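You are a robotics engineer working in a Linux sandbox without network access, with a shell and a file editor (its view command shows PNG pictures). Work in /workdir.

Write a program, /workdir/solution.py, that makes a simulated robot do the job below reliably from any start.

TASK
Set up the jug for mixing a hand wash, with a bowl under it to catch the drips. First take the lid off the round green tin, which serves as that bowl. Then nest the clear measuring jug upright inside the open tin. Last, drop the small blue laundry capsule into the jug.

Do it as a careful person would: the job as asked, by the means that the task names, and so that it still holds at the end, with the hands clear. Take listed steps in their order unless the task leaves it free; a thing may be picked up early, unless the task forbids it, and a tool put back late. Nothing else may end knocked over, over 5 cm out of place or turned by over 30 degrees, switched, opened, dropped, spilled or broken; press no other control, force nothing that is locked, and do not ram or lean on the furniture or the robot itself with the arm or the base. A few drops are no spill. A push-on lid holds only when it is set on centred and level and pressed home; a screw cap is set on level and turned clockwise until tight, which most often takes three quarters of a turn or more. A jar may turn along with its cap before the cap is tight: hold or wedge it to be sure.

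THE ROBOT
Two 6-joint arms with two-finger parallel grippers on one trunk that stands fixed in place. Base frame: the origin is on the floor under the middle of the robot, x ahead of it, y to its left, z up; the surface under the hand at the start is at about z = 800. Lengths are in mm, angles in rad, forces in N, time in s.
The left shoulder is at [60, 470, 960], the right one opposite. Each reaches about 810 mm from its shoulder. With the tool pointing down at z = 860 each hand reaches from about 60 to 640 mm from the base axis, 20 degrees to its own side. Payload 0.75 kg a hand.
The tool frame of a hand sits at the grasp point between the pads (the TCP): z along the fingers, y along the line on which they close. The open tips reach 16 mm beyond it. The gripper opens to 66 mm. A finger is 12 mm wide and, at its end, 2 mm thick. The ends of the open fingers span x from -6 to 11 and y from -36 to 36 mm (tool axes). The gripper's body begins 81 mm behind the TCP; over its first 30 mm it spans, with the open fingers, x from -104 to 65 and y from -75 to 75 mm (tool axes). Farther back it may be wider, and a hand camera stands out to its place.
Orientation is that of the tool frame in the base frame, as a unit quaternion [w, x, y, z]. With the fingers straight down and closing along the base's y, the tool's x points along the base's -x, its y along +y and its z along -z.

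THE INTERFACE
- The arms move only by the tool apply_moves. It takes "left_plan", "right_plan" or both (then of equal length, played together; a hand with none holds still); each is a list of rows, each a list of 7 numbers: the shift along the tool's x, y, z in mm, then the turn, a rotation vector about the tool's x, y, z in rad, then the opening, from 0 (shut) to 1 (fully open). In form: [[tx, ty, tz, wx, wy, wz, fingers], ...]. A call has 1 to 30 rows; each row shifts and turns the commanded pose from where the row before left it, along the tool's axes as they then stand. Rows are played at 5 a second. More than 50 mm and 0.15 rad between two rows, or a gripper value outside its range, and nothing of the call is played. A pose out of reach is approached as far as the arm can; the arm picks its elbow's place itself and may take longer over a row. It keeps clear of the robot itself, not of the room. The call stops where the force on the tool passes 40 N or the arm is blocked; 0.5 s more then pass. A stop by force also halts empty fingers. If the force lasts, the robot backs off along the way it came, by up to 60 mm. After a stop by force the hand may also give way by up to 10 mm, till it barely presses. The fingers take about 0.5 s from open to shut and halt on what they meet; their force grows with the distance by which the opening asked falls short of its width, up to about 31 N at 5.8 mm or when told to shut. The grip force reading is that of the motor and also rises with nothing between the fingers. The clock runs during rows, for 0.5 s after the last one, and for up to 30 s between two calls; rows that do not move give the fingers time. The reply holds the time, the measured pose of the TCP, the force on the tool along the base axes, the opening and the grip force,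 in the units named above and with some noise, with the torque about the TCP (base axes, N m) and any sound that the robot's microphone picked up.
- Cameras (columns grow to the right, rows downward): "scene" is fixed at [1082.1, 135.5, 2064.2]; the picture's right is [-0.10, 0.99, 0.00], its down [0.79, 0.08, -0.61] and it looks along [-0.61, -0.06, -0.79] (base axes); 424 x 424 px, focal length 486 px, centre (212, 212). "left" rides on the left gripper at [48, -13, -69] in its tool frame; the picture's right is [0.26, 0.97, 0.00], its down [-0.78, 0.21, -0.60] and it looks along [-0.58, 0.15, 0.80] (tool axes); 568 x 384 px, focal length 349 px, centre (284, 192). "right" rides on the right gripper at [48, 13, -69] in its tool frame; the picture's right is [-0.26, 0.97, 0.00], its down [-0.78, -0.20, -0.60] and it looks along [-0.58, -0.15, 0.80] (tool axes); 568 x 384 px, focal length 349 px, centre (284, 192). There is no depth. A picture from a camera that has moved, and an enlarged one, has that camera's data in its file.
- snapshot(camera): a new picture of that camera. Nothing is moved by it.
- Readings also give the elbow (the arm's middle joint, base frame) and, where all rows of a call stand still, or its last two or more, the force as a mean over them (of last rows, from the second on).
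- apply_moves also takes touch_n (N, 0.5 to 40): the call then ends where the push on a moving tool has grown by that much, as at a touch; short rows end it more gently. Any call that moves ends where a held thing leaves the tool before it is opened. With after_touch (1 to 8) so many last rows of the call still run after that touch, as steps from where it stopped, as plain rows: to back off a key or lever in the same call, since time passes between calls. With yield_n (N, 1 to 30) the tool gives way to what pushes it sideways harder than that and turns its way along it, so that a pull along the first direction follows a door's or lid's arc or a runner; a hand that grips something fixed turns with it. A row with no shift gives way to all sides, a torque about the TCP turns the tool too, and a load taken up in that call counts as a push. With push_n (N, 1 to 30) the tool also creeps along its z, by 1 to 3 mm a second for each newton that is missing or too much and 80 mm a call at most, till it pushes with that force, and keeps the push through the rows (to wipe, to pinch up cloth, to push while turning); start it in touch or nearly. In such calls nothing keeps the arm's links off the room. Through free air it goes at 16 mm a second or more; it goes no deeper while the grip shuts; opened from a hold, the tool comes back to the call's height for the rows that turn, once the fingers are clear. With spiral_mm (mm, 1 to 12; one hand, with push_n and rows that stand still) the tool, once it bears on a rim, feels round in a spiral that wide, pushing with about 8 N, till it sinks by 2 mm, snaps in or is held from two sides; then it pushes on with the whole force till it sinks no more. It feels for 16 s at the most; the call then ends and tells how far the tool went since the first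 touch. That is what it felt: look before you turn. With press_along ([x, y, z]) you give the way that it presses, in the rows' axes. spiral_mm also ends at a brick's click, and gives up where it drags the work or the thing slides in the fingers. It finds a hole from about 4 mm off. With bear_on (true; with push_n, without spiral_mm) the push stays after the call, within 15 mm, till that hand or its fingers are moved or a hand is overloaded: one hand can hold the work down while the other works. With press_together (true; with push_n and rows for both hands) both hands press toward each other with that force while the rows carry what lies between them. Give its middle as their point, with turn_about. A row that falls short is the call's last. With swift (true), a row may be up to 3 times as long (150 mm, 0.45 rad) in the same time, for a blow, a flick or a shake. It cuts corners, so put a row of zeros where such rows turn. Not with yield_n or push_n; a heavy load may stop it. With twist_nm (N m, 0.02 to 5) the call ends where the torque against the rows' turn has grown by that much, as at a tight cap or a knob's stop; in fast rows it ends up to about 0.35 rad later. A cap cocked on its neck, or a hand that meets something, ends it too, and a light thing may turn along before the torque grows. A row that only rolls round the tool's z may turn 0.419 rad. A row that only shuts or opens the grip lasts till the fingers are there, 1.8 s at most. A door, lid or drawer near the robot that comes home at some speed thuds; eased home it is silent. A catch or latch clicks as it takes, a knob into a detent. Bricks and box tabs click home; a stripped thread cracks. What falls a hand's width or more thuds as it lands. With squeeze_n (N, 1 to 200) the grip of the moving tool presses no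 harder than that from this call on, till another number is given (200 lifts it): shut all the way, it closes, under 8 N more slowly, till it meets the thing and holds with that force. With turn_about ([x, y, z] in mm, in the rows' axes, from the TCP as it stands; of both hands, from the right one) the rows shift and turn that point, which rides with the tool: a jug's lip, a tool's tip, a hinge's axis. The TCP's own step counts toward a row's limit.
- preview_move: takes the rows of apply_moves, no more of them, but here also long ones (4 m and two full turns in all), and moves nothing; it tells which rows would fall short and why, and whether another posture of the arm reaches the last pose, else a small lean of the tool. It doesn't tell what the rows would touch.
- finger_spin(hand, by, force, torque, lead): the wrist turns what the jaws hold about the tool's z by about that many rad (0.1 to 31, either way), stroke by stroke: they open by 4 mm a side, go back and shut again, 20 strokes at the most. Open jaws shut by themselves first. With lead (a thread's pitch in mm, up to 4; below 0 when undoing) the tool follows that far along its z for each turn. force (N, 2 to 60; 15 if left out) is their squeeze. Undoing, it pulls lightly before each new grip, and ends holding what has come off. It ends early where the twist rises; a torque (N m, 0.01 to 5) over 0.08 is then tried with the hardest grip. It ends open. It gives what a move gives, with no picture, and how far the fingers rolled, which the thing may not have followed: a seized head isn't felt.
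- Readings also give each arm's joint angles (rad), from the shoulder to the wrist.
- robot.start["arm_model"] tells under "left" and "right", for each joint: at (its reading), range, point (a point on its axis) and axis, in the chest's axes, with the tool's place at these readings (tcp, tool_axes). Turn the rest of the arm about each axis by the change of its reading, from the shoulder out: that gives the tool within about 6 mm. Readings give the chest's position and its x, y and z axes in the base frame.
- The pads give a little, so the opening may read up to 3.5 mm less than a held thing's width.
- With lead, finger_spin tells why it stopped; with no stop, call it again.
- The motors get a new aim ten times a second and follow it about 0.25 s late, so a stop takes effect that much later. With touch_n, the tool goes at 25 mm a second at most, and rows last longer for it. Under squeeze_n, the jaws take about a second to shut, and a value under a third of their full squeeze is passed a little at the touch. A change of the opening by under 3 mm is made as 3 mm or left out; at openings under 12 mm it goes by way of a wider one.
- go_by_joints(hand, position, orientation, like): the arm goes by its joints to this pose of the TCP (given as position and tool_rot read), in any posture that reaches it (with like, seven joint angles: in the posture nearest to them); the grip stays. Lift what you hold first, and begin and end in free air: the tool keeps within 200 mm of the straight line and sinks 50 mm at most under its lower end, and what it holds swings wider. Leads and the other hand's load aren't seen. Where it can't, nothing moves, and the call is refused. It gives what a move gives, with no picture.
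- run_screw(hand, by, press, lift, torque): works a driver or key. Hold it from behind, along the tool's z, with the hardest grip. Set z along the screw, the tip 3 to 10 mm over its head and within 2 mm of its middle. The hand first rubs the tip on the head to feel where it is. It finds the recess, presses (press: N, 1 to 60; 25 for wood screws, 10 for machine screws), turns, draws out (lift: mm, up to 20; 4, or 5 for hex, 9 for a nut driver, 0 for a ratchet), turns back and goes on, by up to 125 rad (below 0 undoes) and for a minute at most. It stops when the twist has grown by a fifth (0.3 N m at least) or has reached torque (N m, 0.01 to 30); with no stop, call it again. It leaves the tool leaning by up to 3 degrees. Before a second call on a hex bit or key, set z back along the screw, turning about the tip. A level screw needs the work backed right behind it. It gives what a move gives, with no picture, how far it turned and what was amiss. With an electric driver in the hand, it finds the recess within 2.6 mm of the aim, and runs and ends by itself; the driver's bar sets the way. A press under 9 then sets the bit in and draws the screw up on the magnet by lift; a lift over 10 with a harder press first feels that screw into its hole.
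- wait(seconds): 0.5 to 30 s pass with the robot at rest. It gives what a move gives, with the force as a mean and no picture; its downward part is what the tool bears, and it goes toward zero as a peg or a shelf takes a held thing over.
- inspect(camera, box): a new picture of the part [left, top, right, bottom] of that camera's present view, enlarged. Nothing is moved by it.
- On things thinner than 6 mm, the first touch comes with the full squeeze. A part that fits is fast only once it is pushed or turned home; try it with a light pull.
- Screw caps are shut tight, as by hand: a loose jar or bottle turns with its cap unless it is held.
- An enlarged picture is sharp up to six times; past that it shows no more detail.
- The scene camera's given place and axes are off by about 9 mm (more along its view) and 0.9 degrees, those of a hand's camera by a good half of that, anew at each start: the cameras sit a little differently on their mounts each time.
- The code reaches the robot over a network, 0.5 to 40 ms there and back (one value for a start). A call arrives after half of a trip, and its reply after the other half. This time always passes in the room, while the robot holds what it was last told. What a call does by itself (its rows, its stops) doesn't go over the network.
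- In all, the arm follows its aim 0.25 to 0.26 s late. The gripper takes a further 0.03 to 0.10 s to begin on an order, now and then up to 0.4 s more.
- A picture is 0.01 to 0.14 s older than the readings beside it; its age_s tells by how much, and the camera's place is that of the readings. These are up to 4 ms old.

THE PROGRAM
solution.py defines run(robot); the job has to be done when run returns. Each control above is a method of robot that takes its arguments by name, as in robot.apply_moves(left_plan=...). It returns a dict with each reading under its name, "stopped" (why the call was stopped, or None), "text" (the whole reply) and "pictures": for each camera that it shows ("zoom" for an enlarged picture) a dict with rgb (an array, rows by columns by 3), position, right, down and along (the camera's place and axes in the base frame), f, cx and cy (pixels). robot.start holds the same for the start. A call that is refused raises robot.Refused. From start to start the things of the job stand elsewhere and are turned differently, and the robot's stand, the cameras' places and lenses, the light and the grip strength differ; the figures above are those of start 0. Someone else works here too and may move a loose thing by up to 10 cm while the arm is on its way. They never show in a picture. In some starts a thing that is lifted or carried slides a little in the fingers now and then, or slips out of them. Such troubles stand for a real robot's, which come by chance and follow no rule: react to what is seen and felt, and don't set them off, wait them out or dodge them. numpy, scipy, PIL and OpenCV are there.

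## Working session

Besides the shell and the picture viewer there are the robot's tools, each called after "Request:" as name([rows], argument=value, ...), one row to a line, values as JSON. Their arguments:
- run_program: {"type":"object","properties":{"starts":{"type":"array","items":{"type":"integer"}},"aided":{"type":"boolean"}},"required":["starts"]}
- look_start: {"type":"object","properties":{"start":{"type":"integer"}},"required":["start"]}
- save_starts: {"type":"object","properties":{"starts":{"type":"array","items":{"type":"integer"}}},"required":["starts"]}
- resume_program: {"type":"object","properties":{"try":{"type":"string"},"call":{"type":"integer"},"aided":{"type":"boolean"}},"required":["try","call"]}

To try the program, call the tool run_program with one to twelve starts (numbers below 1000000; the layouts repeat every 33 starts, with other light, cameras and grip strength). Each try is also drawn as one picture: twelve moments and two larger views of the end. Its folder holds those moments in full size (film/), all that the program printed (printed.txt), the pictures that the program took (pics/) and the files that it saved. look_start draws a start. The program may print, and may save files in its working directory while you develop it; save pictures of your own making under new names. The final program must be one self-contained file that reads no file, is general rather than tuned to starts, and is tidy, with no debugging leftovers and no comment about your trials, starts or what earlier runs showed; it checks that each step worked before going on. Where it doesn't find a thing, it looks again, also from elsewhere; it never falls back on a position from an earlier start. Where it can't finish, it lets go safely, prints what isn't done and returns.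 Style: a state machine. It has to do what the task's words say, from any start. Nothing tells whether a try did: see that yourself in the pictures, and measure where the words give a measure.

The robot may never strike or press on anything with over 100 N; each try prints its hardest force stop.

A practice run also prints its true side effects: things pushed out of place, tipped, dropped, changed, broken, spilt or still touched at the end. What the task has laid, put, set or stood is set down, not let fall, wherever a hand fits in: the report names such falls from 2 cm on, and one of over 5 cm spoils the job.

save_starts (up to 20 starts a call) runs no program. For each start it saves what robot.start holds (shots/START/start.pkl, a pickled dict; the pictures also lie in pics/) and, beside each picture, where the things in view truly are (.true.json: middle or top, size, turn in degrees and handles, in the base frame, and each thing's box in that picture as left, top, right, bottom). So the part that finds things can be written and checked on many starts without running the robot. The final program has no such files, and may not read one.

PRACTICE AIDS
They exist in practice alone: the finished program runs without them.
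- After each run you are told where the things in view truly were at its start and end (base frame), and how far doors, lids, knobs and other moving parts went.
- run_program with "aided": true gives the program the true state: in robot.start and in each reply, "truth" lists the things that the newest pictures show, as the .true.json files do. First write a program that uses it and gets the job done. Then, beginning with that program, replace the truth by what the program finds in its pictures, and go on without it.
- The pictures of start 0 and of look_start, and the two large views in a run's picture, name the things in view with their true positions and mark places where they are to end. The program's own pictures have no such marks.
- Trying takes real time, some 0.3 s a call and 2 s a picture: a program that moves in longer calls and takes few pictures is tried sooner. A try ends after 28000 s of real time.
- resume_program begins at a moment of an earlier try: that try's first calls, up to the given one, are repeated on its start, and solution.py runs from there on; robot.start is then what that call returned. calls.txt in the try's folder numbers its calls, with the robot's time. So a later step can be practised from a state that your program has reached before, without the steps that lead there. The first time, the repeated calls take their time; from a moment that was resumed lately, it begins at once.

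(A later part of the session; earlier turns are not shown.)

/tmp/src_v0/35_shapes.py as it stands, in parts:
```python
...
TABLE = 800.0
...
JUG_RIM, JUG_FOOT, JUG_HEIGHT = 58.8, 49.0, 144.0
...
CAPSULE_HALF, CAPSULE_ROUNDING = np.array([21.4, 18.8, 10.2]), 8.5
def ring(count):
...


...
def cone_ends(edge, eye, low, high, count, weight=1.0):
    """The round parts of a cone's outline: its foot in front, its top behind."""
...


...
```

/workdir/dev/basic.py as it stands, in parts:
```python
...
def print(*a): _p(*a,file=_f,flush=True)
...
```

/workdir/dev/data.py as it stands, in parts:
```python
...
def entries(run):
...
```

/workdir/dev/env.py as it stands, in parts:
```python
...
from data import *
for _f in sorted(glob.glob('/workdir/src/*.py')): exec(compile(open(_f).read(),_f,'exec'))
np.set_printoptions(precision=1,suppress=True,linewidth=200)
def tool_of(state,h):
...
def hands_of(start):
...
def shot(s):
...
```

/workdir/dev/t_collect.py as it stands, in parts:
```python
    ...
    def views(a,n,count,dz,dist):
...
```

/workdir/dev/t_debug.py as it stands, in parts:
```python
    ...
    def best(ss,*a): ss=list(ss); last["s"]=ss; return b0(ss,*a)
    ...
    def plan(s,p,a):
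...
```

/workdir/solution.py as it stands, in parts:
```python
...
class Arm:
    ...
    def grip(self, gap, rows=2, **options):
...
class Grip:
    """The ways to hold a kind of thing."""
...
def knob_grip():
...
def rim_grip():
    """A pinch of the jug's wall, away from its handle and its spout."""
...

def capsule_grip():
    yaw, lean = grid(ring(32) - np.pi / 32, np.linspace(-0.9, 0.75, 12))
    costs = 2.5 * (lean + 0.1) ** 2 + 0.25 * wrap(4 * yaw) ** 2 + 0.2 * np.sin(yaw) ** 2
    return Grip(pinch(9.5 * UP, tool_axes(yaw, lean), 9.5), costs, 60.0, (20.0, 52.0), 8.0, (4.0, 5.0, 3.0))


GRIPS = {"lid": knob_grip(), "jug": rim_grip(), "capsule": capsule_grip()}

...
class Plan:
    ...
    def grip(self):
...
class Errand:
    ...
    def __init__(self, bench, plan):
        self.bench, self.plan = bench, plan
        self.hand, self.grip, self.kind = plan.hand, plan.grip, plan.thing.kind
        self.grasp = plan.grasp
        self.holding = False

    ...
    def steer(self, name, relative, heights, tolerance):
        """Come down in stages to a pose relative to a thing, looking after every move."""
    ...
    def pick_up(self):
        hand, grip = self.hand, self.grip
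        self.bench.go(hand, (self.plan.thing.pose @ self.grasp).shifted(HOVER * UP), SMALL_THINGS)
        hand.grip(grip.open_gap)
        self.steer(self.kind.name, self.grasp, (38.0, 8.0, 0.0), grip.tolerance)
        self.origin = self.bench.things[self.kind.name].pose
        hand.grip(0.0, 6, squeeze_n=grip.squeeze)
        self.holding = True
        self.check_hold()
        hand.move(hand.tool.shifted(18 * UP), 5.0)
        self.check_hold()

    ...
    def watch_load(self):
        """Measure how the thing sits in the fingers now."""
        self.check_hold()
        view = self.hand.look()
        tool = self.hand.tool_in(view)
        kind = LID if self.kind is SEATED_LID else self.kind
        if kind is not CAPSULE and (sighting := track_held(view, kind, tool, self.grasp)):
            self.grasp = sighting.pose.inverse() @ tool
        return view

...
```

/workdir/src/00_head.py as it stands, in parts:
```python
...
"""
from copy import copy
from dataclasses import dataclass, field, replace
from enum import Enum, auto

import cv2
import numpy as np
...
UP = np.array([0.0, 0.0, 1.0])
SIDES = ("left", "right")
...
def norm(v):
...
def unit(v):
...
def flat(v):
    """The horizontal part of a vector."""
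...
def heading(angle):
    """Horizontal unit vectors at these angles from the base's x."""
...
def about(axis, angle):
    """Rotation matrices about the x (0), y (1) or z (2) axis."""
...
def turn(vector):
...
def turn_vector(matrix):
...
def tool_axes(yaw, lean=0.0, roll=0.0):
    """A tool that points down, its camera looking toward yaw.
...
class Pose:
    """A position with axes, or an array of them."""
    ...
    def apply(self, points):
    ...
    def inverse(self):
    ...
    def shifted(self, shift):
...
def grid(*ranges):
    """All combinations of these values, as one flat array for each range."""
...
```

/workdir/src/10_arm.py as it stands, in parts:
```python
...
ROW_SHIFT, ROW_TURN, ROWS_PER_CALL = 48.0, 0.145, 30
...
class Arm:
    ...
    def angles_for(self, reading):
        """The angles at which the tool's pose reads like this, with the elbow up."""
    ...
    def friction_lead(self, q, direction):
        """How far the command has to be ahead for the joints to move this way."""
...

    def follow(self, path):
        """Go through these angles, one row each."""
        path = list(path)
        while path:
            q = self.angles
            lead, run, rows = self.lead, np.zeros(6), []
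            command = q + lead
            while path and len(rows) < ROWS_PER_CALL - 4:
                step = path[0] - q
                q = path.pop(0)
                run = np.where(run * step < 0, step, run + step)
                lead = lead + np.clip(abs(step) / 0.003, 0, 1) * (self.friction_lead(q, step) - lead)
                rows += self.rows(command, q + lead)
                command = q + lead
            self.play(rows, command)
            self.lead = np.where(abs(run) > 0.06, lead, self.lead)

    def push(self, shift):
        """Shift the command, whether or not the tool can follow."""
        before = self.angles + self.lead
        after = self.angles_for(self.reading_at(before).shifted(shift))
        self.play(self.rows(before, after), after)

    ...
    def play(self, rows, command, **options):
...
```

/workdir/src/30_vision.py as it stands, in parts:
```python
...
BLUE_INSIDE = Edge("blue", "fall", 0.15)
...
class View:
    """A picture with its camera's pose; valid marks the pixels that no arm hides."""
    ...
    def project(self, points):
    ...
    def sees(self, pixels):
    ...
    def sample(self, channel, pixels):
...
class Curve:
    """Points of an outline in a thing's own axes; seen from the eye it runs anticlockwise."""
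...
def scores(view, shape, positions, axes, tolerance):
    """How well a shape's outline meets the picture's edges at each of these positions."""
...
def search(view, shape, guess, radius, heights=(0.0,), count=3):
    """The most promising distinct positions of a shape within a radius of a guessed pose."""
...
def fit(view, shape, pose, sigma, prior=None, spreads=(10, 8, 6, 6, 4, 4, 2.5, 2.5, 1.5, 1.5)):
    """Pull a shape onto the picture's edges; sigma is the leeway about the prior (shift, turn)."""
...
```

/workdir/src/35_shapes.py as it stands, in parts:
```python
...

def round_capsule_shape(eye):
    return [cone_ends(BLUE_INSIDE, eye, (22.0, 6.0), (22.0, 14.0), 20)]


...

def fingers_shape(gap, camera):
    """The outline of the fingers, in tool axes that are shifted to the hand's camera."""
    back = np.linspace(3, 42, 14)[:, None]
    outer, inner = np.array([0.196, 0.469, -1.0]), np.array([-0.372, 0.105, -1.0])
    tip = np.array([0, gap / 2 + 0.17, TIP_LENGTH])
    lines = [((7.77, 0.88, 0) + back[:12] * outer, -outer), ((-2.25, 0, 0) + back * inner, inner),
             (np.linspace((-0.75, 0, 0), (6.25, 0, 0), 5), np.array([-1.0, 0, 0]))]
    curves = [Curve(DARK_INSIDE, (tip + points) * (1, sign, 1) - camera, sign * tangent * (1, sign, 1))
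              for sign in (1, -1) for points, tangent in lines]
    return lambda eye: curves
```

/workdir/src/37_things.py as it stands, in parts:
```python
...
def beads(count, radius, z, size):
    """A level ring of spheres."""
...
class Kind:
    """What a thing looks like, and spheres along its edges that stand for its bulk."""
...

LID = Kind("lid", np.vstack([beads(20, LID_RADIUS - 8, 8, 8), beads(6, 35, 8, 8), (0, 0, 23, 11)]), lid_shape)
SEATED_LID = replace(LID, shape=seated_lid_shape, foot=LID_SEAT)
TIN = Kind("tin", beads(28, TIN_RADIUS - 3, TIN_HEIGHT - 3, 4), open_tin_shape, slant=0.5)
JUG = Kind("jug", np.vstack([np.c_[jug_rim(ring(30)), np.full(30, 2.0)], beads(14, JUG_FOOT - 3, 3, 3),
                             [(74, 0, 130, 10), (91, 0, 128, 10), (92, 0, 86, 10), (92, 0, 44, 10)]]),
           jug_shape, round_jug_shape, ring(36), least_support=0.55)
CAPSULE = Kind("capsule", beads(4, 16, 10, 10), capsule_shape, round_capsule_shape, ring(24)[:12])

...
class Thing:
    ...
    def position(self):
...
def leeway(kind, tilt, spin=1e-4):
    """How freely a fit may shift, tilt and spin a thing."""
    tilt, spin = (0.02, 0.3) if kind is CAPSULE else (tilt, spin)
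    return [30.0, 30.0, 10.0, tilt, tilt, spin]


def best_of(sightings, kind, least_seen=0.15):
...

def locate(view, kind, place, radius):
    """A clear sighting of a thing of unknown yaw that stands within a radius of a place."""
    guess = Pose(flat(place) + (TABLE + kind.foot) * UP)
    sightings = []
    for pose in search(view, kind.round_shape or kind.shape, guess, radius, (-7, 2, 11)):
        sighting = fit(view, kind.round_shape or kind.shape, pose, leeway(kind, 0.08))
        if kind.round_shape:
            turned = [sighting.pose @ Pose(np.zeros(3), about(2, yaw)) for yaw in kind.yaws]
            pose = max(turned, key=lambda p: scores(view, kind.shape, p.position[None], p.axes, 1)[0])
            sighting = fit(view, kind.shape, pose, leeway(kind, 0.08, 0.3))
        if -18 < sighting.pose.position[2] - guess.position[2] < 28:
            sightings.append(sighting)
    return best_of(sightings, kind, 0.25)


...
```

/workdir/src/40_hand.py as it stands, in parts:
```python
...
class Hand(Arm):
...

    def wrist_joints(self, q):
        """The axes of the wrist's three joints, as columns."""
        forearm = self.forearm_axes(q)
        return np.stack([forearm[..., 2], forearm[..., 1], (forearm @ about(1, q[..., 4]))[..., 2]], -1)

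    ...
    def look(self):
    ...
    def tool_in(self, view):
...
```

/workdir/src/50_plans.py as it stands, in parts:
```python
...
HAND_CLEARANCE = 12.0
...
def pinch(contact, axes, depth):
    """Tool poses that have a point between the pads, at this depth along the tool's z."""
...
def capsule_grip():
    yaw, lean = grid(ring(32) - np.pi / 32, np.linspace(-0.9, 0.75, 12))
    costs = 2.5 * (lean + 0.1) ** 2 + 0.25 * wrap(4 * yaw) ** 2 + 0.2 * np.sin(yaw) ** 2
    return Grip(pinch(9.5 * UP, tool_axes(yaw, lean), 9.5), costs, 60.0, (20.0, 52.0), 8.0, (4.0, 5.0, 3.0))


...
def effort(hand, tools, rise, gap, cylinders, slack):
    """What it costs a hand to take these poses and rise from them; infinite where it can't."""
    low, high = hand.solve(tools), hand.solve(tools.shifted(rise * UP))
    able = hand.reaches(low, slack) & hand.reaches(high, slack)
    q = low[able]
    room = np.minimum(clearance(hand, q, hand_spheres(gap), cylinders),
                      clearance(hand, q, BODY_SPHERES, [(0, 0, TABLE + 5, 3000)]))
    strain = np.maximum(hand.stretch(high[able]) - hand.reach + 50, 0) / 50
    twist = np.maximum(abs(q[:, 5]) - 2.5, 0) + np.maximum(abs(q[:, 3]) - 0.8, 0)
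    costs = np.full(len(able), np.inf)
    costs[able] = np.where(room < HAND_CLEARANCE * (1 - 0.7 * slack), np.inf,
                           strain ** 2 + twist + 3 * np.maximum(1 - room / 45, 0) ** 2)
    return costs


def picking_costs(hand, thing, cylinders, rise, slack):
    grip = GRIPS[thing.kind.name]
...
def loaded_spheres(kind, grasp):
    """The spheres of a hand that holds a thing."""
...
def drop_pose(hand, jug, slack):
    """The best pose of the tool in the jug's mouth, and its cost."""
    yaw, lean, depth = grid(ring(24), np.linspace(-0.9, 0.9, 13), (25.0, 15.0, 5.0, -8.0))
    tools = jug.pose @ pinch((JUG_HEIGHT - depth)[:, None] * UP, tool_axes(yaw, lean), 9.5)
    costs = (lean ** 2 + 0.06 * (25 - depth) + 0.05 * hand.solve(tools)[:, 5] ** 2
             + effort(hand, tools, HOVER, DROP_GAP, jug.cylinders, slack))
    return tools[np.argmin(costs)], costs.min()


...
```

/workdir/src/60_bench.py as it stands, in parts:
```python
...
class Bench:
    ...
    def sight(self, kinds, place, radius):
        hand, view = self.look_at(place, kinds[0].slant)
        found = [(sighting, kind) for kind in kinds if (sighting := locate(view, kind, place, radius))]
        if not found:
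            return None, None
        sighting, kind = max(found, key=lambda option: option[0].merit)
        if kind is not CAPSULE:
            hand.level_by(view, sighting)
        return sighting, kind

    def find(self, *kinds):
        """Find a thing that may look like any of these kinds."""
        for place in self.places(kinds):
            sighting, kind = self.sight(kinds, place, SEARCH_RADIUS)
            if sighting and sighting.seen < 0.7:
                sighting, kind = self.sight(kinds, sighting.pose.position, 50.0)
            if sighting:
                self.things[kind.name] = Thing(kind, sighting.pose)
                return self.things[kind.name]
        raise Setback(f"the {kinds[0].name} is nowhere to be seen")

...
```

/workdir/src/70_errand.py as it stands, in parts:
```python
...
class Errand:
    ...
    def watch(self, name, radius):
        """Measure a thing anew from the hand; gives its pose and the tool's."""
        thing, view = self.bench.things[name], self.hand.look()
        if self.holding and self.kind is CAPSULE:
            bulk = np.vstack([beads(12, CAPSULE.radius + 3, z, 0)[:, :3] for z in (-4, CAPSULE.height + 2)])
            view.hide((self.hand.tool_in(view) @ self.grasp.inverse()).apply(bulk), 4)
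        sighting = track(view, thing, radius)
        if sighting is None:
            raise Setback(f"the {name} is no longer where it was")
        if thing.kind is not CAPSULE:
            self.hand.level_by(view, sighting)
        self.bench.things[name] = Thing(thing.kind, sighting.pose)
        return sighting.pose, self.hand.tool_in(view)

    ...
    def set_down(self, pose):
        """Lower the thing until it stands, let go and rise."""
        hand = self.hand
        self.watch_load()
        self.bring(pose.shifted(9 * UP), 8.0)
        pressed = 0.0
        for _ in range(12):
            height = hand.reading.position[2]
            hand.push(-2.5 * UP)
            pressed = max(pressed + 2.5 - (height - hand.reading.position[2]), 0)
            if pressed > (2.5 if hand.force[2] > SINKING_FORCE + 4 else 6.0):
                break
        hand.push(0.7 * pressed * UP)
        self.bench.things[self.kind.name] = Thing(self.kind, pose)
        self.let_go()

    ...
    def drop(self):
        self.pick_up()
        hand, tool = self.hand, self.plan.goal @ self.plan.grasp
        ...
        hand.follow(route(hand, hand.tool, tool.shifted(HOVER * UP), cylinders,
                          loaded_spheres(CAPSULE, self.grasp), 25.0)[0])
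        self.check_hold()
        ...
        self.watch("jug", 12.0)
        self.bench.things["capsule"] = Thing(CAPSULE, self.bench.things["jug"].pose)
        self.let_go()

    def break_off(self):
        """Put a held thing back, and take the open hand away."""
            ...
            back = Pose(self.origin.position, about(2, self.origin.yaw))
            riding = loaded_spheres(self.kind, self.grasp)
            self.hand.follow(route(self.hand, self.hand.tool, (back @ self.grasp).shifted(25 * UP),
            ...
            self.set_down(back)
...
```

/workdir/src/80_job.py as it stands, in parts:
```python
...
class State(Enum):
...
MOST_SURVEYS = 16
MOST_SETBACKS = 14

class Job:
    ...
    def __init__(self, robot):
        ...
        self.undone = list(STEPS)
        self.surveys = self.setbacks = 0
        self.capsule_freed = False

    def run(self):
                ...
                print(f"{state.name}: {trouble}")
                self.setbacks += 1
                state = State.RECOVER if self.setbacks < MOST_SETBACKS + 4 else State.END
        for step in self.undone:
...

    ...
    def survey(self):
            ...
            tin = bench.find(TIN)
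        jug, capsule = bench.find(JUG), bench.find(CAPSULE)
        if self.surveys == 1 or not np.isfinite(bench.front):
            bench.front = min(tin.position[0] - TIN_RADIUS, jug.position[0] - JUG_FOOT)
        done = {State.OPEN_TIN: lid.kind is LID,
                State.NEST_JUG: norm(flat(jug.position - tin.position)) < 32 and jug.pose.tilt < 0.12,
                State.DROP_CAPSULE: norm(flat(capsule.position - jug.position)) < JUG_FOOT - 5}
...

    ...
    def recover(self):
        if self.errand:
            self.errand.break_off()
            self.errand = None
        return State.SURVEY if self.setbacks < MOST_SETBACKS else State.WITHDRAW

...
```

View /workdir/v/a.png

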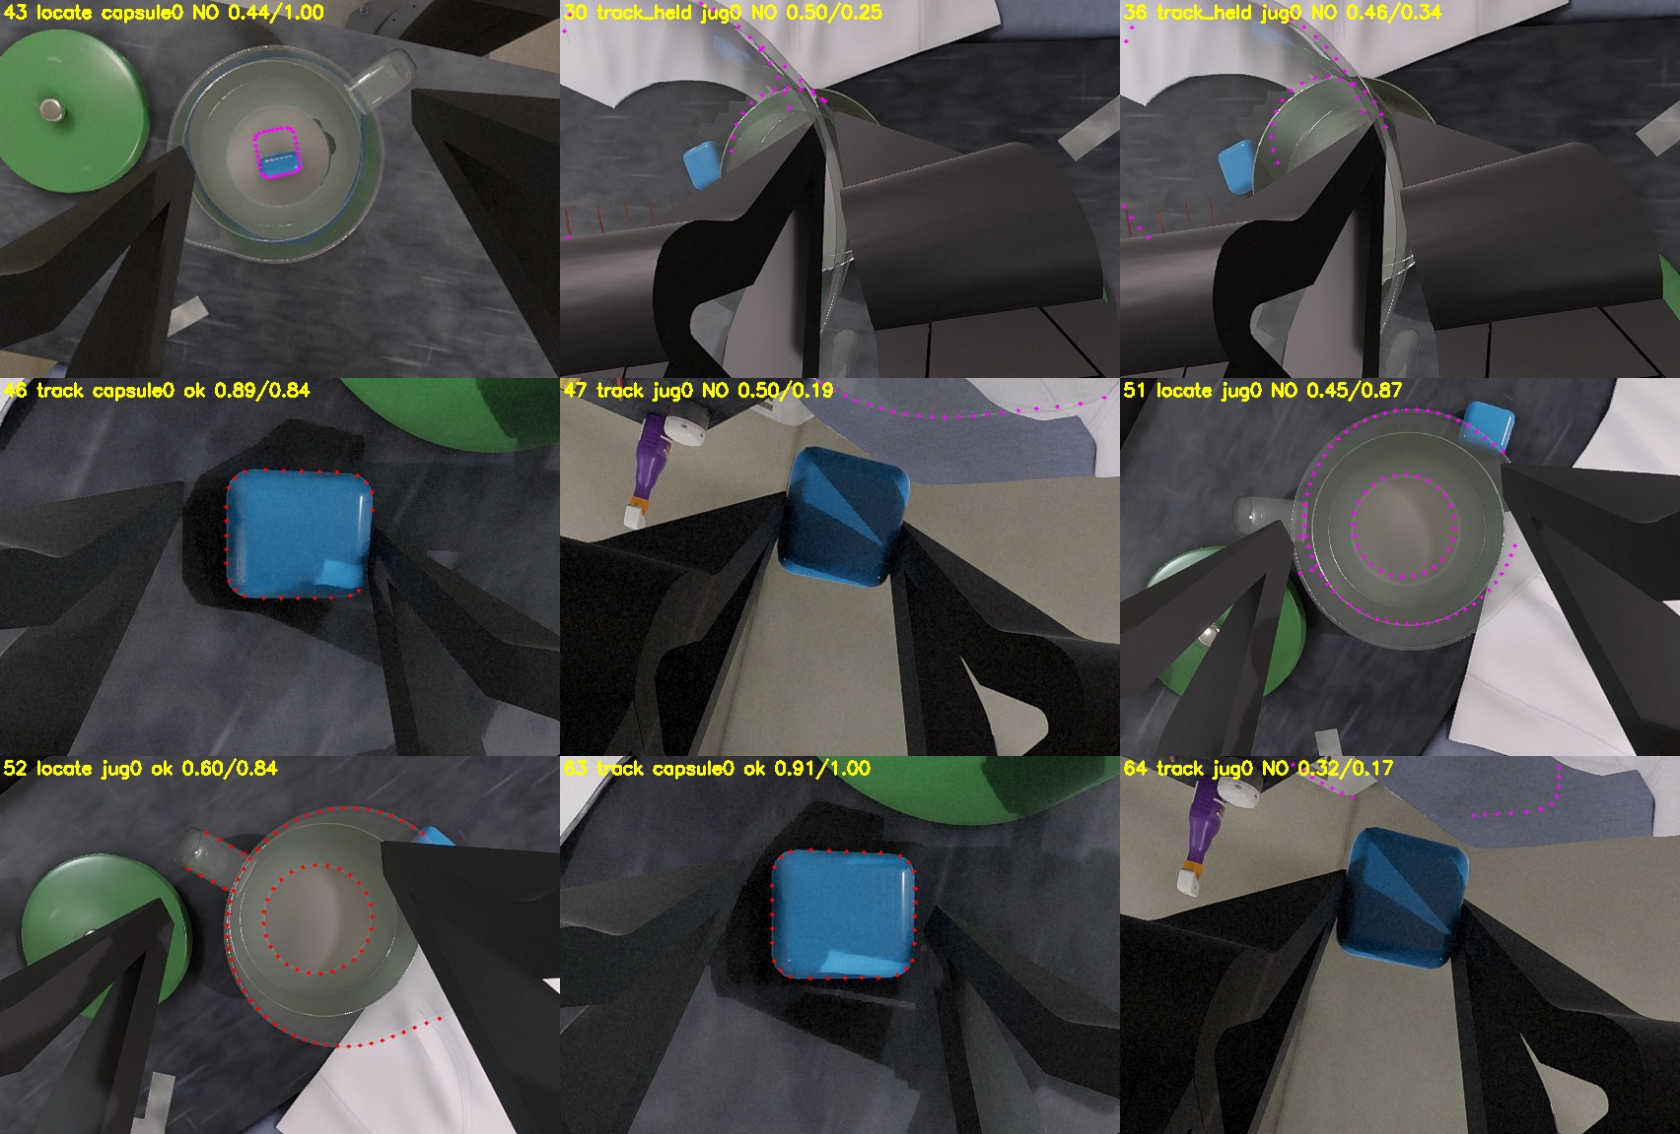

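```bash
cd /workdir && cat > dev/lag3.py <<'E'
from env import *
def series(run):
    es=entries(run); st=next(es)['reply']; link,H=hands_of(st)
    C={s:tool_of(st,s) for s in SIDES}; prev={s:H[s].angles for s in SIDES}
    for e in es:
        if e['name']!='apply_moves': continue
        s='left' if 'left_plan' in e['args'] else 'right'; h=H[s]; qs=[h.angles_for(C[s])]
        for r in e['args'][s+'_plan']:
            C[s]=C[s]@Pose(np.array(r[:3],float),turn(np.array(r[3:6],float))); qs.append(h.angles_for(C[s]))
        R=tool_of(e['reply'],s)
        yield e,s,h,C[s],R,np.array(qs),prev[s]
        prev[s]=h.angles_for(R)
        if e['reply']['stopped']: C[s]=R
if __name__=='__main__':
  for e,s,h,C,R,qs,p in series('/workdir/runs/012_start1'):
    if s=='left' and (e['n']<135 or 553<e['n']<570 or 640<e['n']<663):
        print(e['n'],len(qs)-1,C.position-R.position,1000*(qs[-1]-h.angles_for(R)),'moved',(1000*(h.angles_for(R)-p)).astype(int))
  print(h.upper,h.fore,h.last)
E
cd dev && python3 lag3.py | tr -s ' '
```

```text
1 15 [-1.6 -3.2 2.4] [-30.4 -12.5 1. 19.7 -2.1 -21.3] moved [1221 -754 822 -21 -78 1210]
3 2 [-1.2 -3.3 3. ] [-32.7 -12.2 -1.4 21.4 -2.4 -23. ] moved [ 2 0 2 -1 0 1]
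4 10 [ 1.6 -5.5 9. ] [-35.2 -1.1 -18.3 45.2 -9.3 -31.9] moved [ -39 -1 -9 -128 -885 -3]
9 10 [ 0.3 -2.3 -0.8] [-29. 8.5 -3.5 21.8 10.5 -26.1] moved [ 2 1 0 158 883 -20]
52 15 [ 0.3 -4.3 -0.6] [ -8.1 12.4 -19. 2.4 2.2 -8.5] moved [ -836 817 -499 -497 -101 -1078]
54 13 [ 2.5 -3.9 -0.8] [ -4. 10.7 -12.9 6. -11.4 -5.9] moved [ -65 144 -217 127 -597 -1210]
56 19 [-3.9 -1.8 1.2] [-25.5 -12.3 5.4 23. 6.2 -17.6] moved [ 915 -952 720 357 721 2218]
70 14 [ 0.3 -3.8 -4. ] [ -5. 7.5 1.5 -1.8 -14.3 -0.8] moved [ -834 806 -494 -465 -84 -1073]
72 13 [ 0.5 -4.3 -0.5] [ -6.7 10.1 -13.9 5.9 -4.7 -9.2] moved [ -58 103 -141 95 -685 -1124]
74 19 [-4.4 -0.7 3.3] [-21. -10.8 -3. 23.4 13.9 -16.2] moved [ 882 -907 631 374 774 2193]
127 23 [-2.3 -0.6 -5.8] [-4.4 10.6 -3.2 4.5 3.6 -1.9] moved [ -944 1240 -723 -232 -884 -2649]
128 2 [-1.3 -1.2 -3.2] [-3.8 7.7 -5. 3.9 1.7 -5.8] moved [0 2 1 0 1 3]
130 4 [ 3.2 -1. 19.2] [ 3.5 -33.2 4.5 -4.6 -3.5 4. ] moved [ 17 -27 99 -29 -76 56]
132 6 [-2.8 0.6 -6.5] [ -3.5 3.4 15.6 0.2 -15.2 -3.8] moved [ 0 46 26 -19 -67 21]
134 1 [-3.3 0.8 -7.9] [ -3.2 5. 17.3 -3.5 -17. 8.5] moved [ -1 9 6 -3 -31 4]
554 26 [ 0. 2.3 -13.5] [ 1.6 10.2 23. -6.5 -21.8 17.2] moved [ -856 1234 -731 -642 -963 -2175]
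555 2 [ -0.5 1.9 -15.3] [ -0.9 16.3 16.2 -1. -22. 14.4] moved [ 5 20 64 -54 -56 55]
556 2 [ -0.5 1.2 -13.2] [ -0.9 14.3 14.7 -4.5 -21.1 19.4] moved [ 0 1 1 3 0 -5]
558 5 [ 1.1 2.4 -11.8] [ 2.3 17.4 4.2 -2.7 -14. 19.6] moved [ 10 28 88 -83 -65 138]
560 4 [ 4.7 -3.2 20.8] [ -0.6 -32.2 0. 0.8 -11.5 14. ] moved [ 0 1 -12 3 10 6]
562 2 [ 2.8 -1.9 15.9] [ 0.3 -28.9 10.5 -10. -13.4 23.6] moved [ 0 1 -6 3 3 -7]
564 2 [ 2.1 -0.6 13. ] [ 1.7 -25.2 11. -8.4 -8.3 23.2] moved [ 0 -2 2 -4 -3 8]
566 2 [ 2.9 0.3 12.2] [ 2.7 -24.9 11.8 -4.7 -9.7 19.3] moved [ 0 0 0 -6 11 8]
568 4 [ -1.9 3.4 -19. ] [ -0.9 22.5 18.2 -10. -27.9 23.7] moved [ 4 45 3 -40 -41 47]
641 10 [ 3.1 -2.3 19.9] [ -1. -32.6 4.7 -1.8 -13.3 13.5] moved [ 0 -92 -28 82 87 -108]
642 2 [ 3. -2.3 19.4] [ -1.2 -32.2 5.7 -2.6 -14.4 14.6] moved [ 0 0 0 0 1 -1]
643 26 [-3.3 -1.8 -3.8] [-24.4 -21.6 32. 25.4 -22.9 -13.1] moved [ 787 -1132 524 672 977 1792]
644 3 [-2.1 -2.6 -3.6] [-30.2 -18. 26.9 22.4 -19.6 -21.6] moved [ 58 -105 82 89 80 227]
658 26 [ 0.5 2.4 -13. ] [ 2.3 10.8 20.3 -6.2 -20.6 18.7] moved [ -851 1250 -749 -632 -972 -2207]
659 2 [ -1.3 1.5 -12.3] [ -0.4 10.5 20.7 -11.1 -22.6 21.1] moved [ 0 27 69 -50 -54 58]
660 2 [ -0.5 1.9 -10.8] [ -0. 9.5 16. -3.4 -18.5 16. ] moved [ 0 1 4 -7 -4 5]
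662 4 [ 1.9 1.7 -2.3] [ 2.7 -2.6 15.6 -10.3 -20.5 20.4] moved [ 19 -1 86 -76 -56 136]
305.8912551871989 300.00324998239597 199.7153474322893
```

```bash
cd /workdir/dev && cat > x.py <<'E'
from env import *
st,tr=shot(0);link,H=hands_of(st);h=H['right'];link.picture=lambda c:st['pictures'][c]
taper=(JUG_RIM-JUG_FOOT)/JUG_HEIGHT
for gap in (3.5,44):
  link.readings=dict(st,right_finger_gap=gap);v=h.look();T=h.tool_in(v)
  for side in (1,-1):
    out=[]
    for lean in np.linspace(-0.9,0.3,7):
        g=pinch(heading(1.6)*(JUG_RIM-16*taper)+(JUG_HEIGHT-16)*UP,tool_axes(1.6-side*np.pi/2,lean,-side*taper),5.0);P=T@g.inverse()
        f=lambda r,z:v.sees(v.project(P.apply(beads(56,r,z,0)[:,:3]))).mean()
        out.append('%.1f: foot %.2f tin %.2f'%(lean,f(49,2),f(73,-18)))
    print(gap,side,g.inverse().position[1].round(),out)
E
python3 x.py
```

```text
3.5 1 -49.0 ['-0.9: foot 0.00 tin 0.00', '-0.7: foot 0.21 tin 0.38', '-0.5: foot 0.46 tin 0.52', '-0.3: foot 0.62 tin 0.57', '-0.1: foot 0.66 tin 0.46', '0.1: foot 0.62 tin 0.57', '0.3: foot 0.46 tin 0.43']
3.5 -1 49.0 ['-0.9: foot 0.34 tin 0.36', '-0.7: foot 0.48 tin 0.46', '-0.5: foot 0.61 tin 0.59', '-0.3: foot 0.64 tin 0.43', '-0.1: foot 0.61 tin 0.45', '0.1: foot 0.45 tin 0.45', '0.3: foot 0.27 tin 0.30']
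44 1 -49.0 ['-0.9: foot 0.71 tin 0.70', '-0.7: foot 0.70 tin 0.75', '-0.5: foot 0.79 tin 0.84', '-0.3: foot 0.86 tin 0.80', '-0.1: foot 0.79 tin 0.59', '0.1: foot 0.62 tin 0.57', '0.3: foot 0.46 tin 0.43']
44 -1 49.0 ['-0.9: foot 0.41 tin 0.46', '-0.7: foot 0.61 tin 0.70', '-0.5: foot 0.73 tin 0.75', '-0.3: foot 0.64 tin 0.54', '-0.1: foot 0.48 tin 0.45', '0.1: foot 0.45 tin 0.45', '0.3: foot 0.27 tin 0.30']
```

```bash
cd /workdir && cat > dev/ed.py <<'E'
def sub(f,a,b,n=1):
    f='/workdir/src/'+f+'.py' if '/' not in f else f
    s=open(f).read(); assert s.count(a)>=1,(f,a); open(f,'w').write(s.replace(a,b) if n==0 else s.replace(a,b,n))
def cut(f,a,b,new):
    f='/workdir/src/'+f+'.py' if '/' not in f else f
    s=open(f).read(); i=s.index(a); j=s.index(b,i) if b else len(s); open(f,'w').write(s[:i]+new+s[j:])
E
cd dev && python3 - <<'E'
from ed import *
cut('10_arm','    def follow','    def push','''    def follow(self, path):
        """Go through these angles, one row each."""
        q, lead, steps = self.angles, self.lead, []
        for aim in path:
            command, step = q + lead, aim - q
            lack = self.friction_lead(aim, step) - lead
            rate = np.maximum((lack * step > 0) * abs(step) / 0.003, norm(step) / 0.5)
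            q, lead = aim, lead + np.minimum(rate, 1) * lack
            steps.append((self.rows(command, q + lead), q + lead))
        while steps:
            rows = []
            while steps and len(rows) < ROWS_PER_CALL - 4:
                more, command = steps.pop(0)
                rows += more
            self.play(rows, command)

''')
cut('35_shapes','def round_capsule_shape','def fingers_shape','''def round_box_shape(half, eye):
    radius = 1.1 * half[:2].mean()
    return [cone_ends(BLUE_INSIDE, eye, (radius, 6.0), (radius, 2 * half[2] - 6), 20)]


def box_shape(half, eye):
    """The outline of a box with rounded edges."""
    slide = np.tile([-0.8, -0.4, 0, 0.4, 0.8, 1, 1, 1], 4)[:, None]
    face = np.repeat(np.arange(4), 8) * np.pi / 2
    outward = heading(face + np.tile([0, 0, 0, 0, 0, 1, 2, 3], 4) * np.pi / 8)
    core = half - CAPSULE_ROUNDING
    waist = (heading(face) + slide * heading(face + np.pi / 2)) * core + UP * half[2]
    tangents = np.cross(UP, outward)
    normals = unit(np.cross(tangents, eye[..., None, :] - waist - CAPSULE_ROUNDING * outward))
    points = waist + CAPSULE_ROUNDING * normals + UP * core * np.sign(normals)
    return [Curve(BLUE_INSIDE, points, tangents)]


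def held_shape(shape, grasp, eye):
    """A shape in the axes of the tool that holds it."""
    return [replace(curve, points=(curve.points - grasp.position) @ grasp.axes,
                    tangents=curve.tangents @ grasp.axes) for curve in shape(grasp.apply(eye))]


''')
sub('00_head','from enum import Enum, auto\n','from enum import Enum, auto\nfrom functools import partial\n')
sub('00_head','from copy import copy\n','from collections import Counter\nfrom copy import copy\n')
f='37_things'
sub(f,'''LID = Kind(''','''def capsule_kind(half):
    """The capsule with these half sizes, the last of them upright."""
    corners = np.stack(grid((-1, 1), (-1, 1), 1), -1) * (half - 9) + half * UP
    return Kind("capsule", np.c_[corners, np.full(4, 10.0)], partial(box_shape, half),
                partial(round_box_shape, half), ring(24)[:12])


LID = Kind(''')
cut(f,'CAPSULE = Kind','\n','CAPSULES = tuple(capsule_kind(CAPSULE_HALF[order]) for order in ([0, 1, 2], [0, 2, 1], [1, 2, 0]))')
sub(f,'if kind is CAPSULE','if kind in CAPSULES')
cut(f,'def locate',None,'''def best_guess(view, shape, poses, shifts, tolerance):
    """Of these poses with each of these shifts, the one that meets the picture best."""
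    score = np.array([scores(view, shape, pose.position + shifts, pose.axes, tolerance) for pose in poses])
    i, j = np.unravel_index(np.argmax(score), score.shape)
    return poses[i].shifted(shifts[j])


def locate(view, kind, place, radius):
    """A clear sighting of a thing of unknown yaw that stands within a radius of a place."""
    guess = Pose(flat(place) + (TABLE + kind.foot) * UP)
    ticks = np.linspace(-12, 12, 11) if kind in CAPSULES else 0.0
    sightings = []
    for pose in search(view, kind.round_shape or kind.shape, guess, radius, (-9, -1, 7, 15, 23)):
        sighting = fit(view, kind.round_shape or kind.shape, pose, leeway(kind, 0.08))
        if kind.round_shape:
            turned = [sighting.pose @ Pose(np.zeros(3), about(2, yaw)) for yaw in kind.yaws]
            pose = best_guess(view, kind.shape, turned, np.stack(grid(ticks, ticks, 0.0), -1), 1)
            sighting = fit(view, kind.shape, pose, leeway(kind, 0.08, 0.3))
        if -18 < sighting.pose.position[2] - guess.position[2] < 28:
            sightings.append(sighting)
    return best_of(sightings, kind, 0.25)


def track(view, thing, radius):
    """A clear sighting of a thing within a radius of where it is expected."""
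    kind = thing.kind
    heights = np.linspace(-0.5, 0.5, 5) * min(radius, 30)
    guesses = [thing.pose] + search(view, kind.shape, thing.pose, radius, heights, count=2)
    sightings = [fit(view, kind.shape, pose, leeway(kind, 0.04), thing.pose) for pose in guesses]
    return best_of([s for s in sightings if norm(s.pose.position - thing.position) < radius], kind)


def track_held(view, kind, tool, grasp):
    """A clear sighting of a held thing, which may have slid and swivelled between the pads."""
    view, shape, unmoved = copy(view), partial(held_shape, kind.shape, grasp), Pose(np.zeros(3))
    view.pose = tool.inverse() @ view.pose
    slides = np.stack(grid(np.arange(-6, 7, 2), (-1.5, 0, 1.5), np.arange(-4, 15, 2)), -1)
    swivels = [Pose(np.zeros(3), about(1, angle)) for angle in np.linspace(-0.5, 0.5, 33)]
    sightings = []
    for guess in (unmoved, best_guess(view, shape, swivels, slides, 4)):
        slip = fit(view, shape, guess, [0.5, 0.3, 0.5, 0.01, 0.03, 0.003], unmoved)
        if (abs(slip.pose.position - 6 * UP) < (10, 5, 14)).all():
            sightings.append(replace(slip, pose=tool @ slip.pose @ grasp.inverse()))
    return best_of(sightings, kind)


def blue_in(view, jug):
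    """Whether something of the capsule's colour and size lies on the jug's floor, in any pose."""
    offsets = np.stack(grid(np.arange(-70, 71, 2), np.arange(-70, 71, 2), 15), -1)
    pixels = view.project(jug.pose.apply(offsets))
    blue = view.sees(pixels) & (view.sample("blue", pixels) > BLUE_INSIDE.contrast)
    inside = (blue & (norm(flat(offsets)) < JUG_FOOT)).sum()
    return 4 * inside > 450 and inside > 0.7 * blue.sum()
''')
f='50_plans'
sub(f,'np.linspace(-0.9, 0.75, 12)','np.linspace(-0.9, 0.3, 9)')
sub(f,'np.linspace(-0.9, 0.9, 13), (25.0','np.linspace(-0.9, 0.15, 8), (25.0')
sub(f,"costs = (lean ** 2 + 0.06","costs = ((lean + 0.15) ** 2 + 0.06")
sub(f,'''    costs = np.full(len(able), np.inf)
    costs[able] = np.where(room < HAND_CLEARANCE * (1 - 0.7 * slack), np.inf,
                           strain ** 2 + twist + 3 * np.maximum(1 - room / 45, 0) ** 2)
''','''    costs = np.full(len(able), np.inf)
    costs[able] = np.where(room < HAND_CLEARANCE * (1 - 0.7 * slack), np.inf,
                           strain ** 2 + twist + 3 * np.maximum(1 - room / 45, 0) ** 2)
    for tool in hand.mishaps:
        alike = (tools.axes * tool.axes).sum((-1, -2)) > 1 + 2 * np.cos(0.6)
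        costs += 2 * (alike & (norm(flat(tools.position - tool.position)) < 40))
''')
sub('40_hand','''** 2

    def wrist_joints''','''** 2
        self.mishaps = []           # poses in which a step failed; plans avoid them

    def wrist_joints''')
f='60_bench'
sub(f,'kind is not CAPSULE','kind not in CAPSULES')
sub(f,'''                self.things[kind.name] = Thing(kind, sighting.pose)
''','''                position = flat(sighting.pose.position) + (TABLE + kind.foot) * UP
                self.things[kind.name] = Thing(kind, Pose(position, sighting.pose.axes))
''')
f='70_errand'
sub(f,'self.kind is CAPSULE:','self.kind in CAPSULES:')
sub(f,'CAPSULE.radius','self.kind.radius');sub(f,'CAPSULE.height','self.kind.height')
sub(f,'kind is not CAPSULE','kind not in CAPSULES',0)
sub(f,'loaded_spheres(CAPSULE,','loaded_spheres(self.kind,');sub(f,'Thing(CAPSULE,','Thing(self.kind,')
sub(f,'for _ in range(12):','for _ in range(16):')
sub(f,'28.0','32.0',0)
f='80_job'
sub(f,'''        jug, capsule = bench.find(JUG), bench.find(CAPSULE)
''','''        jug = bench.find(JUG)
        if blue_in(bench.views[-1], jug):
            capsule = bench.things["capsule"] = Thing(CAPSULES[0], jug.pose)
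        else:
            capsule = bench.find(*CAPSULES)
''')
sub(f,'tin.position)) < 32 and','tin.position)) < JUG_FOOT and')
sub(f,'MOST_SETBACKS = 14','MOST_SETBACKS, MOST_ALIKE = 10, 4')
sub(f,'''        self.surveys = self.setbacks = 0
''','''        self.surveys = 0
        self.setbacks = Counter()
''')
sub(f,'''                self.setbacks += 1
                state = State.RECOVER if self.setbacks < MOST_SETBACKS + 4 else State.END''','''                self.setbacks[str(trouble)] += 1
                state = State.RECOVER if self.setbacks.total() < MOST_SETBACKS + 4 else State.END''')
sub(f,'''            self.errand.break_off()
            self.errand = None
        return State.SURVEY if self.setbacks < MOST_SETBACKS else State.WITHDRAW''','''            self.errand.hand.mishaps.append(self.errand.hand.tool)
            self.errand.break_off()
            self.errand = None
        hopeful = self.setbacks.total() < MOST_SETBACKS and max(self.setbacks.values()) < MOST_ALIKE
        return State.SURVEY if hopeful else State.WITHDRAW''')
E
grep -n "CAPSULE\b" ../src/*.py; cat > replay.py <<'E'
from env import *
KN={('lid',0):LID,('lid',46):SEATED_LID,('tin',0):TIN,('jug',0):JUG,('capsule',0):CAPSULES[0]}
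def calls(pat,fn=None,kind=None,ids=None):
    for run in sorted(glob.glob('/workdir/runs/'+pat)):
        want={}
        for f in sorted(glob.glob(run+'/dbg/*.pk')):
            i=int(f[-6:-3]);n,name,vp,valid,args,vn=pickle.load(open(f,'rb'))
            if (fn and name!=fn) or (kind and args[0][1]!=kind) or (ids and i not in ids): continue
            a=[Thing(KN[z[1],int(z[2])],Pose(z[3],z[4])) if z[0]=='T' else KN[z[1],int(z[2])] if z[0]=='K' else Pose(z[1],z[2]) if z[0]=='P' else z[1] for z in args]
            want.setdefault(vn,[]).append((i,name,vp,valid,a))
        if not want: continue
        with open(run+'/log.pk','rb') as f:
            while want:
                e=pickle.load(f)
                for i,name,vp,valid,a in want.pop(e['n'],[]):
                    p=dict(list(e['reply']['pictures'].values())[0]);p['rgb']=cv2.imdecode(p['rgb'],1)
                    v=View(p,Pose(*vp));v.valid=cv2.imdecode(valid,0)
                    yield os.path.basename(run)+':%d'%i,v,globals()[name],a,e
def brief(s): return 'NO' if not s else f"{s.support:.2f}/{s.seen:.2f} {s.pose.position} t{np.degrees(s.pose.tilt):.1f} y{np.degrees(s.pose.yaw):.0f}"
E
cat > x.py <<'E'
from replay import *
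for id,v,f,a,e in calls('01[02]*','track_held'):
    if a[0].name=='capsule': continue
    s=f(v,*a);sl=s and a[1].inverse()@s.pose@a[2];t=e['truth']['measuring jug' if a[0] is JUG else 'lid']
    print(id,a[0].name,brief(s),*((sl.position,np.degrees(turn_vector(sl.axes)),'ez %.0f'%(s.pose.position[2]-t['foot_top_z'][0])) if s else ()))
for id,v,f,a,e in calls('012_start1','locate',ids=(51,52,68)): s=f(v,*a);print(id,brief(s),blue_in(v,Thing(JUG,s.pose)))
for id,v,f,a,e in calls('012_start0','locate',ids=(41,43,44,46)):
    print(id,[brief(locate(v,k,*a[1:])) for k in CAPSULES]);s=locate(v,JUG,*a[1:]);print('  ',brief(s),s and blue_in(v,Thing(JUG,s.pose)))
E
python3 x.py | tr -s ' '
```

```text
../src/80_job.py:11:    FREE_CAPSULE = auto()
../src/80_job.py:12:    DROP_CAPSULE = auto()
../src/80_job.py:20:         State.DROP_CAPSULE: "drop the capsule into the jug"}
../src/80_job.py:81:                State.DROP_CAPSULE: norm(flat(capsule.position - jug.position)) < JUG_FOOT - 5}
../src/80_job.py:100:            return State.FREE_CAPSULE
../src/80_job.py:117:        return self.carry_out(plan, Errand.drop) if plan else State.FREE_CAPSULE
010_start0:9 lid 0.80/0.30 [ 372.9 -342. 863.6] t0.1 y1 [ 0.7 -0.1 0.4] [-0. -0.2 -0. ] ez 2
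010_start0:10 lid 0.83/0.30 [ 371.1 -536.7 877.3] t0.4 y1 [ 0. 0. -0.] [ 0. -0. 0.] ez 3
010_start0:22 jug 0.56/0.28 [ 322.7 -132.4 814.9] t2.0 y148 [-0.3 0.7 0.1] [-0.8 -0.7 -0. ] ez 6
010_start0:23 jug 0.64/0.28 [ 370.8 -333.9 875.5] t1.2 y140 [ 0.2 -0.1 0.4] [ 0. -0.3 0. ] ez 8
010_start0:25 jug 0.77/0.28 [ 374.4 -337.7 878.4] t0.3 y139 [-0.2 -0.1 -0. ] [-0.1 -0. -0. ] ez 4
010_start0:27 jug 0.67/0.28 [ 376. -336.8 846.6] t0.6 y139 [ 0. -0. -0.1] [-0.2 -0. -0. ] ez 5
010_start0:29 jug 0.70/0.28 [ 375.4 -336.6 845.4] t0.5 y138 [-0.1 0. -0.1] [-0.1 -0.1 -0. ] ez 4
010_start4:9 lid 0.82/0.37 [320.9 -90.7 862.3] t0.6 y1 [-1.1 0.1 -0.7] [-0.2 -0.1 -0. ] ez 1
010_start4:10 lid 0.80/0.37 [ 370.3 -281.5 874.6] t0.1 y-5 [-0.1 0. 0.2] [-0. 0.6 -0. ] ez 3
010_start4:26 jug 0.90/0.19 [330.3 102.1 819.5] t0.6 y86 [-0.1 0. -0. ] [ 0.6 -1. 0. ] ez 6
010_start4:27 jug 0.66/0.21 [320.8 -93.7 877.5] t2.1 y108 [ 0.3 0.2 -0.2] [0.1 2. 0. ] ez 11
010_start4:29 jug 0.61/0.21 [315.8 -91.6 872.5] t1.9 y109 [ 0.3 0.2 -0.1] [0.1 1.9 0. ] ez 12
010_start4:31 jug 0.68/0.21 [316. -93. 852.4] t2.7 y109 [ 0.4 0.2 -0.2] [0.1 1.6 0. ] ez 13
010_start4:33 jug 0.67/0.21 [316.2 -93. 851.3] t2.7 y109 [ 0.3 0.2 -0.2] [0.1 1.7 0. ] ez 13
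012_start0:9 lid 0.80/0.32 [ 372.7 -342.7 862.9] t0.4 y1 [-0.1 -0.1 -0.4] [ 0.3 -0.6 0. ] ez 2
012_start0:10 lid 0.83/0.32 [ 372.3 -538.1 879.2] t0.1 y1 [0. 0. 0.] [ 0. -0.1 0. ] ez 2
012_start0:20 jug 0.75/0.20 [ 322.6 -134.7 813.7] t1.3 y135 [-0. -0.2 0.2] [0.7 0.1 0. ] ez 2
012_start0:21 jug 0.66/0.20 [ 371.2 -339.6 878.9] t0.3 y139 [-0.2 0. -0.1] [0.4 0. 0. ] ez -0
012_start0:23 jug 0.64/0.21 [ 366.3 -342.1 845.3] t0.7 y139 [-0. -0.2 0. ] [0.6 0.2 0. ] ez 6
012_start0:25 jug 0.68/0.21 [ 369.2 -342.2 837.5] t1.6 y140 [-0.1 -0. 0.1] [ 0.4 -0.2 0. ] ez -1
012_start1:9 lid 0.87/0.37 [ 449.4 -127.6 865.2] t0.6 y-2 [-0.9 -0. -0.1] [ 0.1 -0.4 0. ] ez 3
012_start1:10 lid 0.82/0.37 [ 352. -294.9 877. ] t0.4 y5 [ 0. -0. 0.1] [-0. -0.3 -0. ] ez 2
012_start1:27 jug NO
012_start1:28 jug NO
012_start1:30 jug 0.62/0.16 [ 450.8 -129.8 878.4] t0.4 y-161 [-0. 0. 0.] [-0.1 0.2 -0. ] ez -15
012_start1:32 jug 0.64/0.16 [ 450.3 -128.8 848.6] t0.3 y-161 [-0. -0.1 -0.1] [-0.1 -0. -0. ] ez -13
012_start1:34 jug 0.57/0.17 [ 454.3 -132.2 843.7] t0.6 y-162 [-0.1 -0.1 -0. ] [-0. 0.4 -0. ] ez -14
012_start1:36 jug NO
012_start1:51 0.71/0.83 [ 449.7 -133.4 819.6] t0.5 y-156 False
012_start1:52 0.61/0.84 [ 452.1 -135.2 819.4] t0.3 y-156 False
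012_start1:68 0.70/0.82 [ 449.8 -133.4 819.5] t0.5 y-156 False
012_start0:41 ['NO', 'NO', '0.95/1.00 [ 380.4 -334.8 783.5] t0.0 y113']
 0.84/0.89 [ 373.5 -339. 801.2] t0.6 y138 True
012_start0:43 ['NO', 'NO', '0.95/1.00 [ 380.6 -333.6 783.7] t0.0 y114']
 0.86/0.91 [ 374.2 -337.5 800.9] t0.3 y138 True
012_start0:44 ['NO', '0.71/0.53 [ 384.9 -337.2 816.1] t0.3 y116', '0.75/0.62 [ 387.3 -338.5 784.7] t1.4 y113']
 0.62/0.68 [ 374.7 -335.6 801.5] t0.2 y-35 True
012_start0:46 ['NO', 'NO', '0.91/1.00 [ 372.5 -336.8 784.6] t0.1 y114']
 NO None
```

```bash
cd /workdir/dev && python3 - <<'E'
from ed import *
sub('37_things','if -18 < sighting','if kind in CAPSULES or -18 < sighting')
f='50_plans'
sub(f,'def capsule_grip():','def capsule_grip(kind):')
sub(f,'''    return Grip(pinch(9.5 * UP, tool_axes(yaw, lean), 9.5), costs, 60.0, (20.0, 52.0), 8.0, (4.0, 5.0, 3.0))''',
'''    grasps = pinch(0.45 * kind.height * UP, tool_axes(yaw, lean), 9.5)
    return Grip(grasps, costs, 60.0, (10.0, 52.0), 8.0, (4.0, 5.0, 3.0))''')
cut(f,'GRIPS = {','\n','''GRIPS = {LID: knob_grip(), SEATED_LID: knob_grip(), JUG: rim_grip(),
         **{kind: capsule_grip(kind) for kind in CAPSULES}}''')
sub(f,'kind.name]','kind]',0)
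f='70_errand'
sub(f,'''        self.grasp = plan.grasp
''','''        self.first_grasp = self.grasp = plan.grasp
''')
sub(f,'''        self.steer(self.kind.name, self.grasp, (38.0, 8.0, 0.0), grip.tolerance)
''','''        reached = self.steer(self.kind.name, self.grasp, (38.0, 8.0, 0.0), grip.tolerance)
        miss = self.grasp.inverse().apply(reached.position)
        self.first_grasp = self.grasp = self.grasp @ Pose(miss * (1, 0, 1))
''')
sub(f,'track_held(view, kind, tool, self.grasp)','track_held(view, kind, tool, self.first_grasp)')
E
cd .. && cat src/*.py dev/t_debug.py > solution.py && python3 -m pyflakes solution.py 2>/dev/null | head; cat dev/t_plan.py; cd dev; timeout 500 python3 t_plan.py | tr -s ' ' | cut -c1-150
```

```text
from env import *
for s in range(33):
    st,P=shot(s);link,H=hands_of(st);t=time.time()
    tin=Thing(TIN,P['mending tin']);jug=Thing(JUG,P['measuring jug']);cap=Thing(CAPSULE,P['laundry capsule'])
    for sl in (0,.5,.9):
        pj=cheapest(plan_move(h,jug,[tin.position+4*UP],np.vstack([tin.cylinders,cap.cylinders]),sl) for h in H.values())
        if pj: break
    nest=Thing(JUG,pj.goal if pj else tin.pose)
    for s2 in (0,.5,.9):
        pc=cheapest(plan_drop(h,cap,nest,np.vstack([tin.cylinders,nest.cylinders]),s2) for h in H.values())
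        if pc: break
    print(s,sl,show(pj),'|',s2,show(pc),'%.1fs'%(time.time()-t))Traceback (most recent call last):
  File "/workdir/dev/t_plan.py", line 4, in <module>
    tin=Thing(TIN,P['mending tin']);jug=Thing(JUG,P['measuring jug']);cap=Thing(CAPSULE,P['laundry capsule'])
                                                                                ^^^^^^^
NameError: name 'CAPSULE' is not defined. Did you mean: 'CAPSULES'?
```

```bash
cd /workdir/dev; sed -i 's/Thing(CAPSULE,/Thing(CAPSULES[0],/; s/\[tin.position+4\*UP\]/tin.position+4*UP/; s/print(s,sl/print(s,*[x.position[:2].astype(int) for x in (tin,jug,cap)],sl/' t_plan.py; timeout 500 python3 t_plan.py | tr -s ' ' | sed 's/ az *[-0-9]*//g; s/ [0-9.]*s$//' | cut -c1-150
```

```text
Traceback (most recent call last):
  File "/workdir/dev/t_plan.py", line 10, in <module>
    pc=cheapest(plan_drop(h,cap,nest,np.vstack([tin.cylinders,nest.cylinders]),s2) for h in H.values())
  File "/workdir/src/50_plans.py", line 71, in cheapest
    return min(filter(None, plans), key=lambda plan: plan.cost, default=None)
  File "/workdir/dev/t_plan.py", line 10, in <genexpr>
    pc=cheapest(plan_drop(h,cap,nest,np.vstack([tin.cylinders,nest.cylinders]),s2) for h in H.values())
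                ~~~~~~~~~^^^^^^^^^^^^^^^^^^^^^^^^^^^^^^^^^^^^^^^^^^^^^^^^^^^^^^^^^
  File "/workdir/src/50_plans.py", line 147, in plan_drop
    grip = GRIPS["capsule"]
           ~~~~~^^^^^^^^^^^
KeyError: 'capsule'
```

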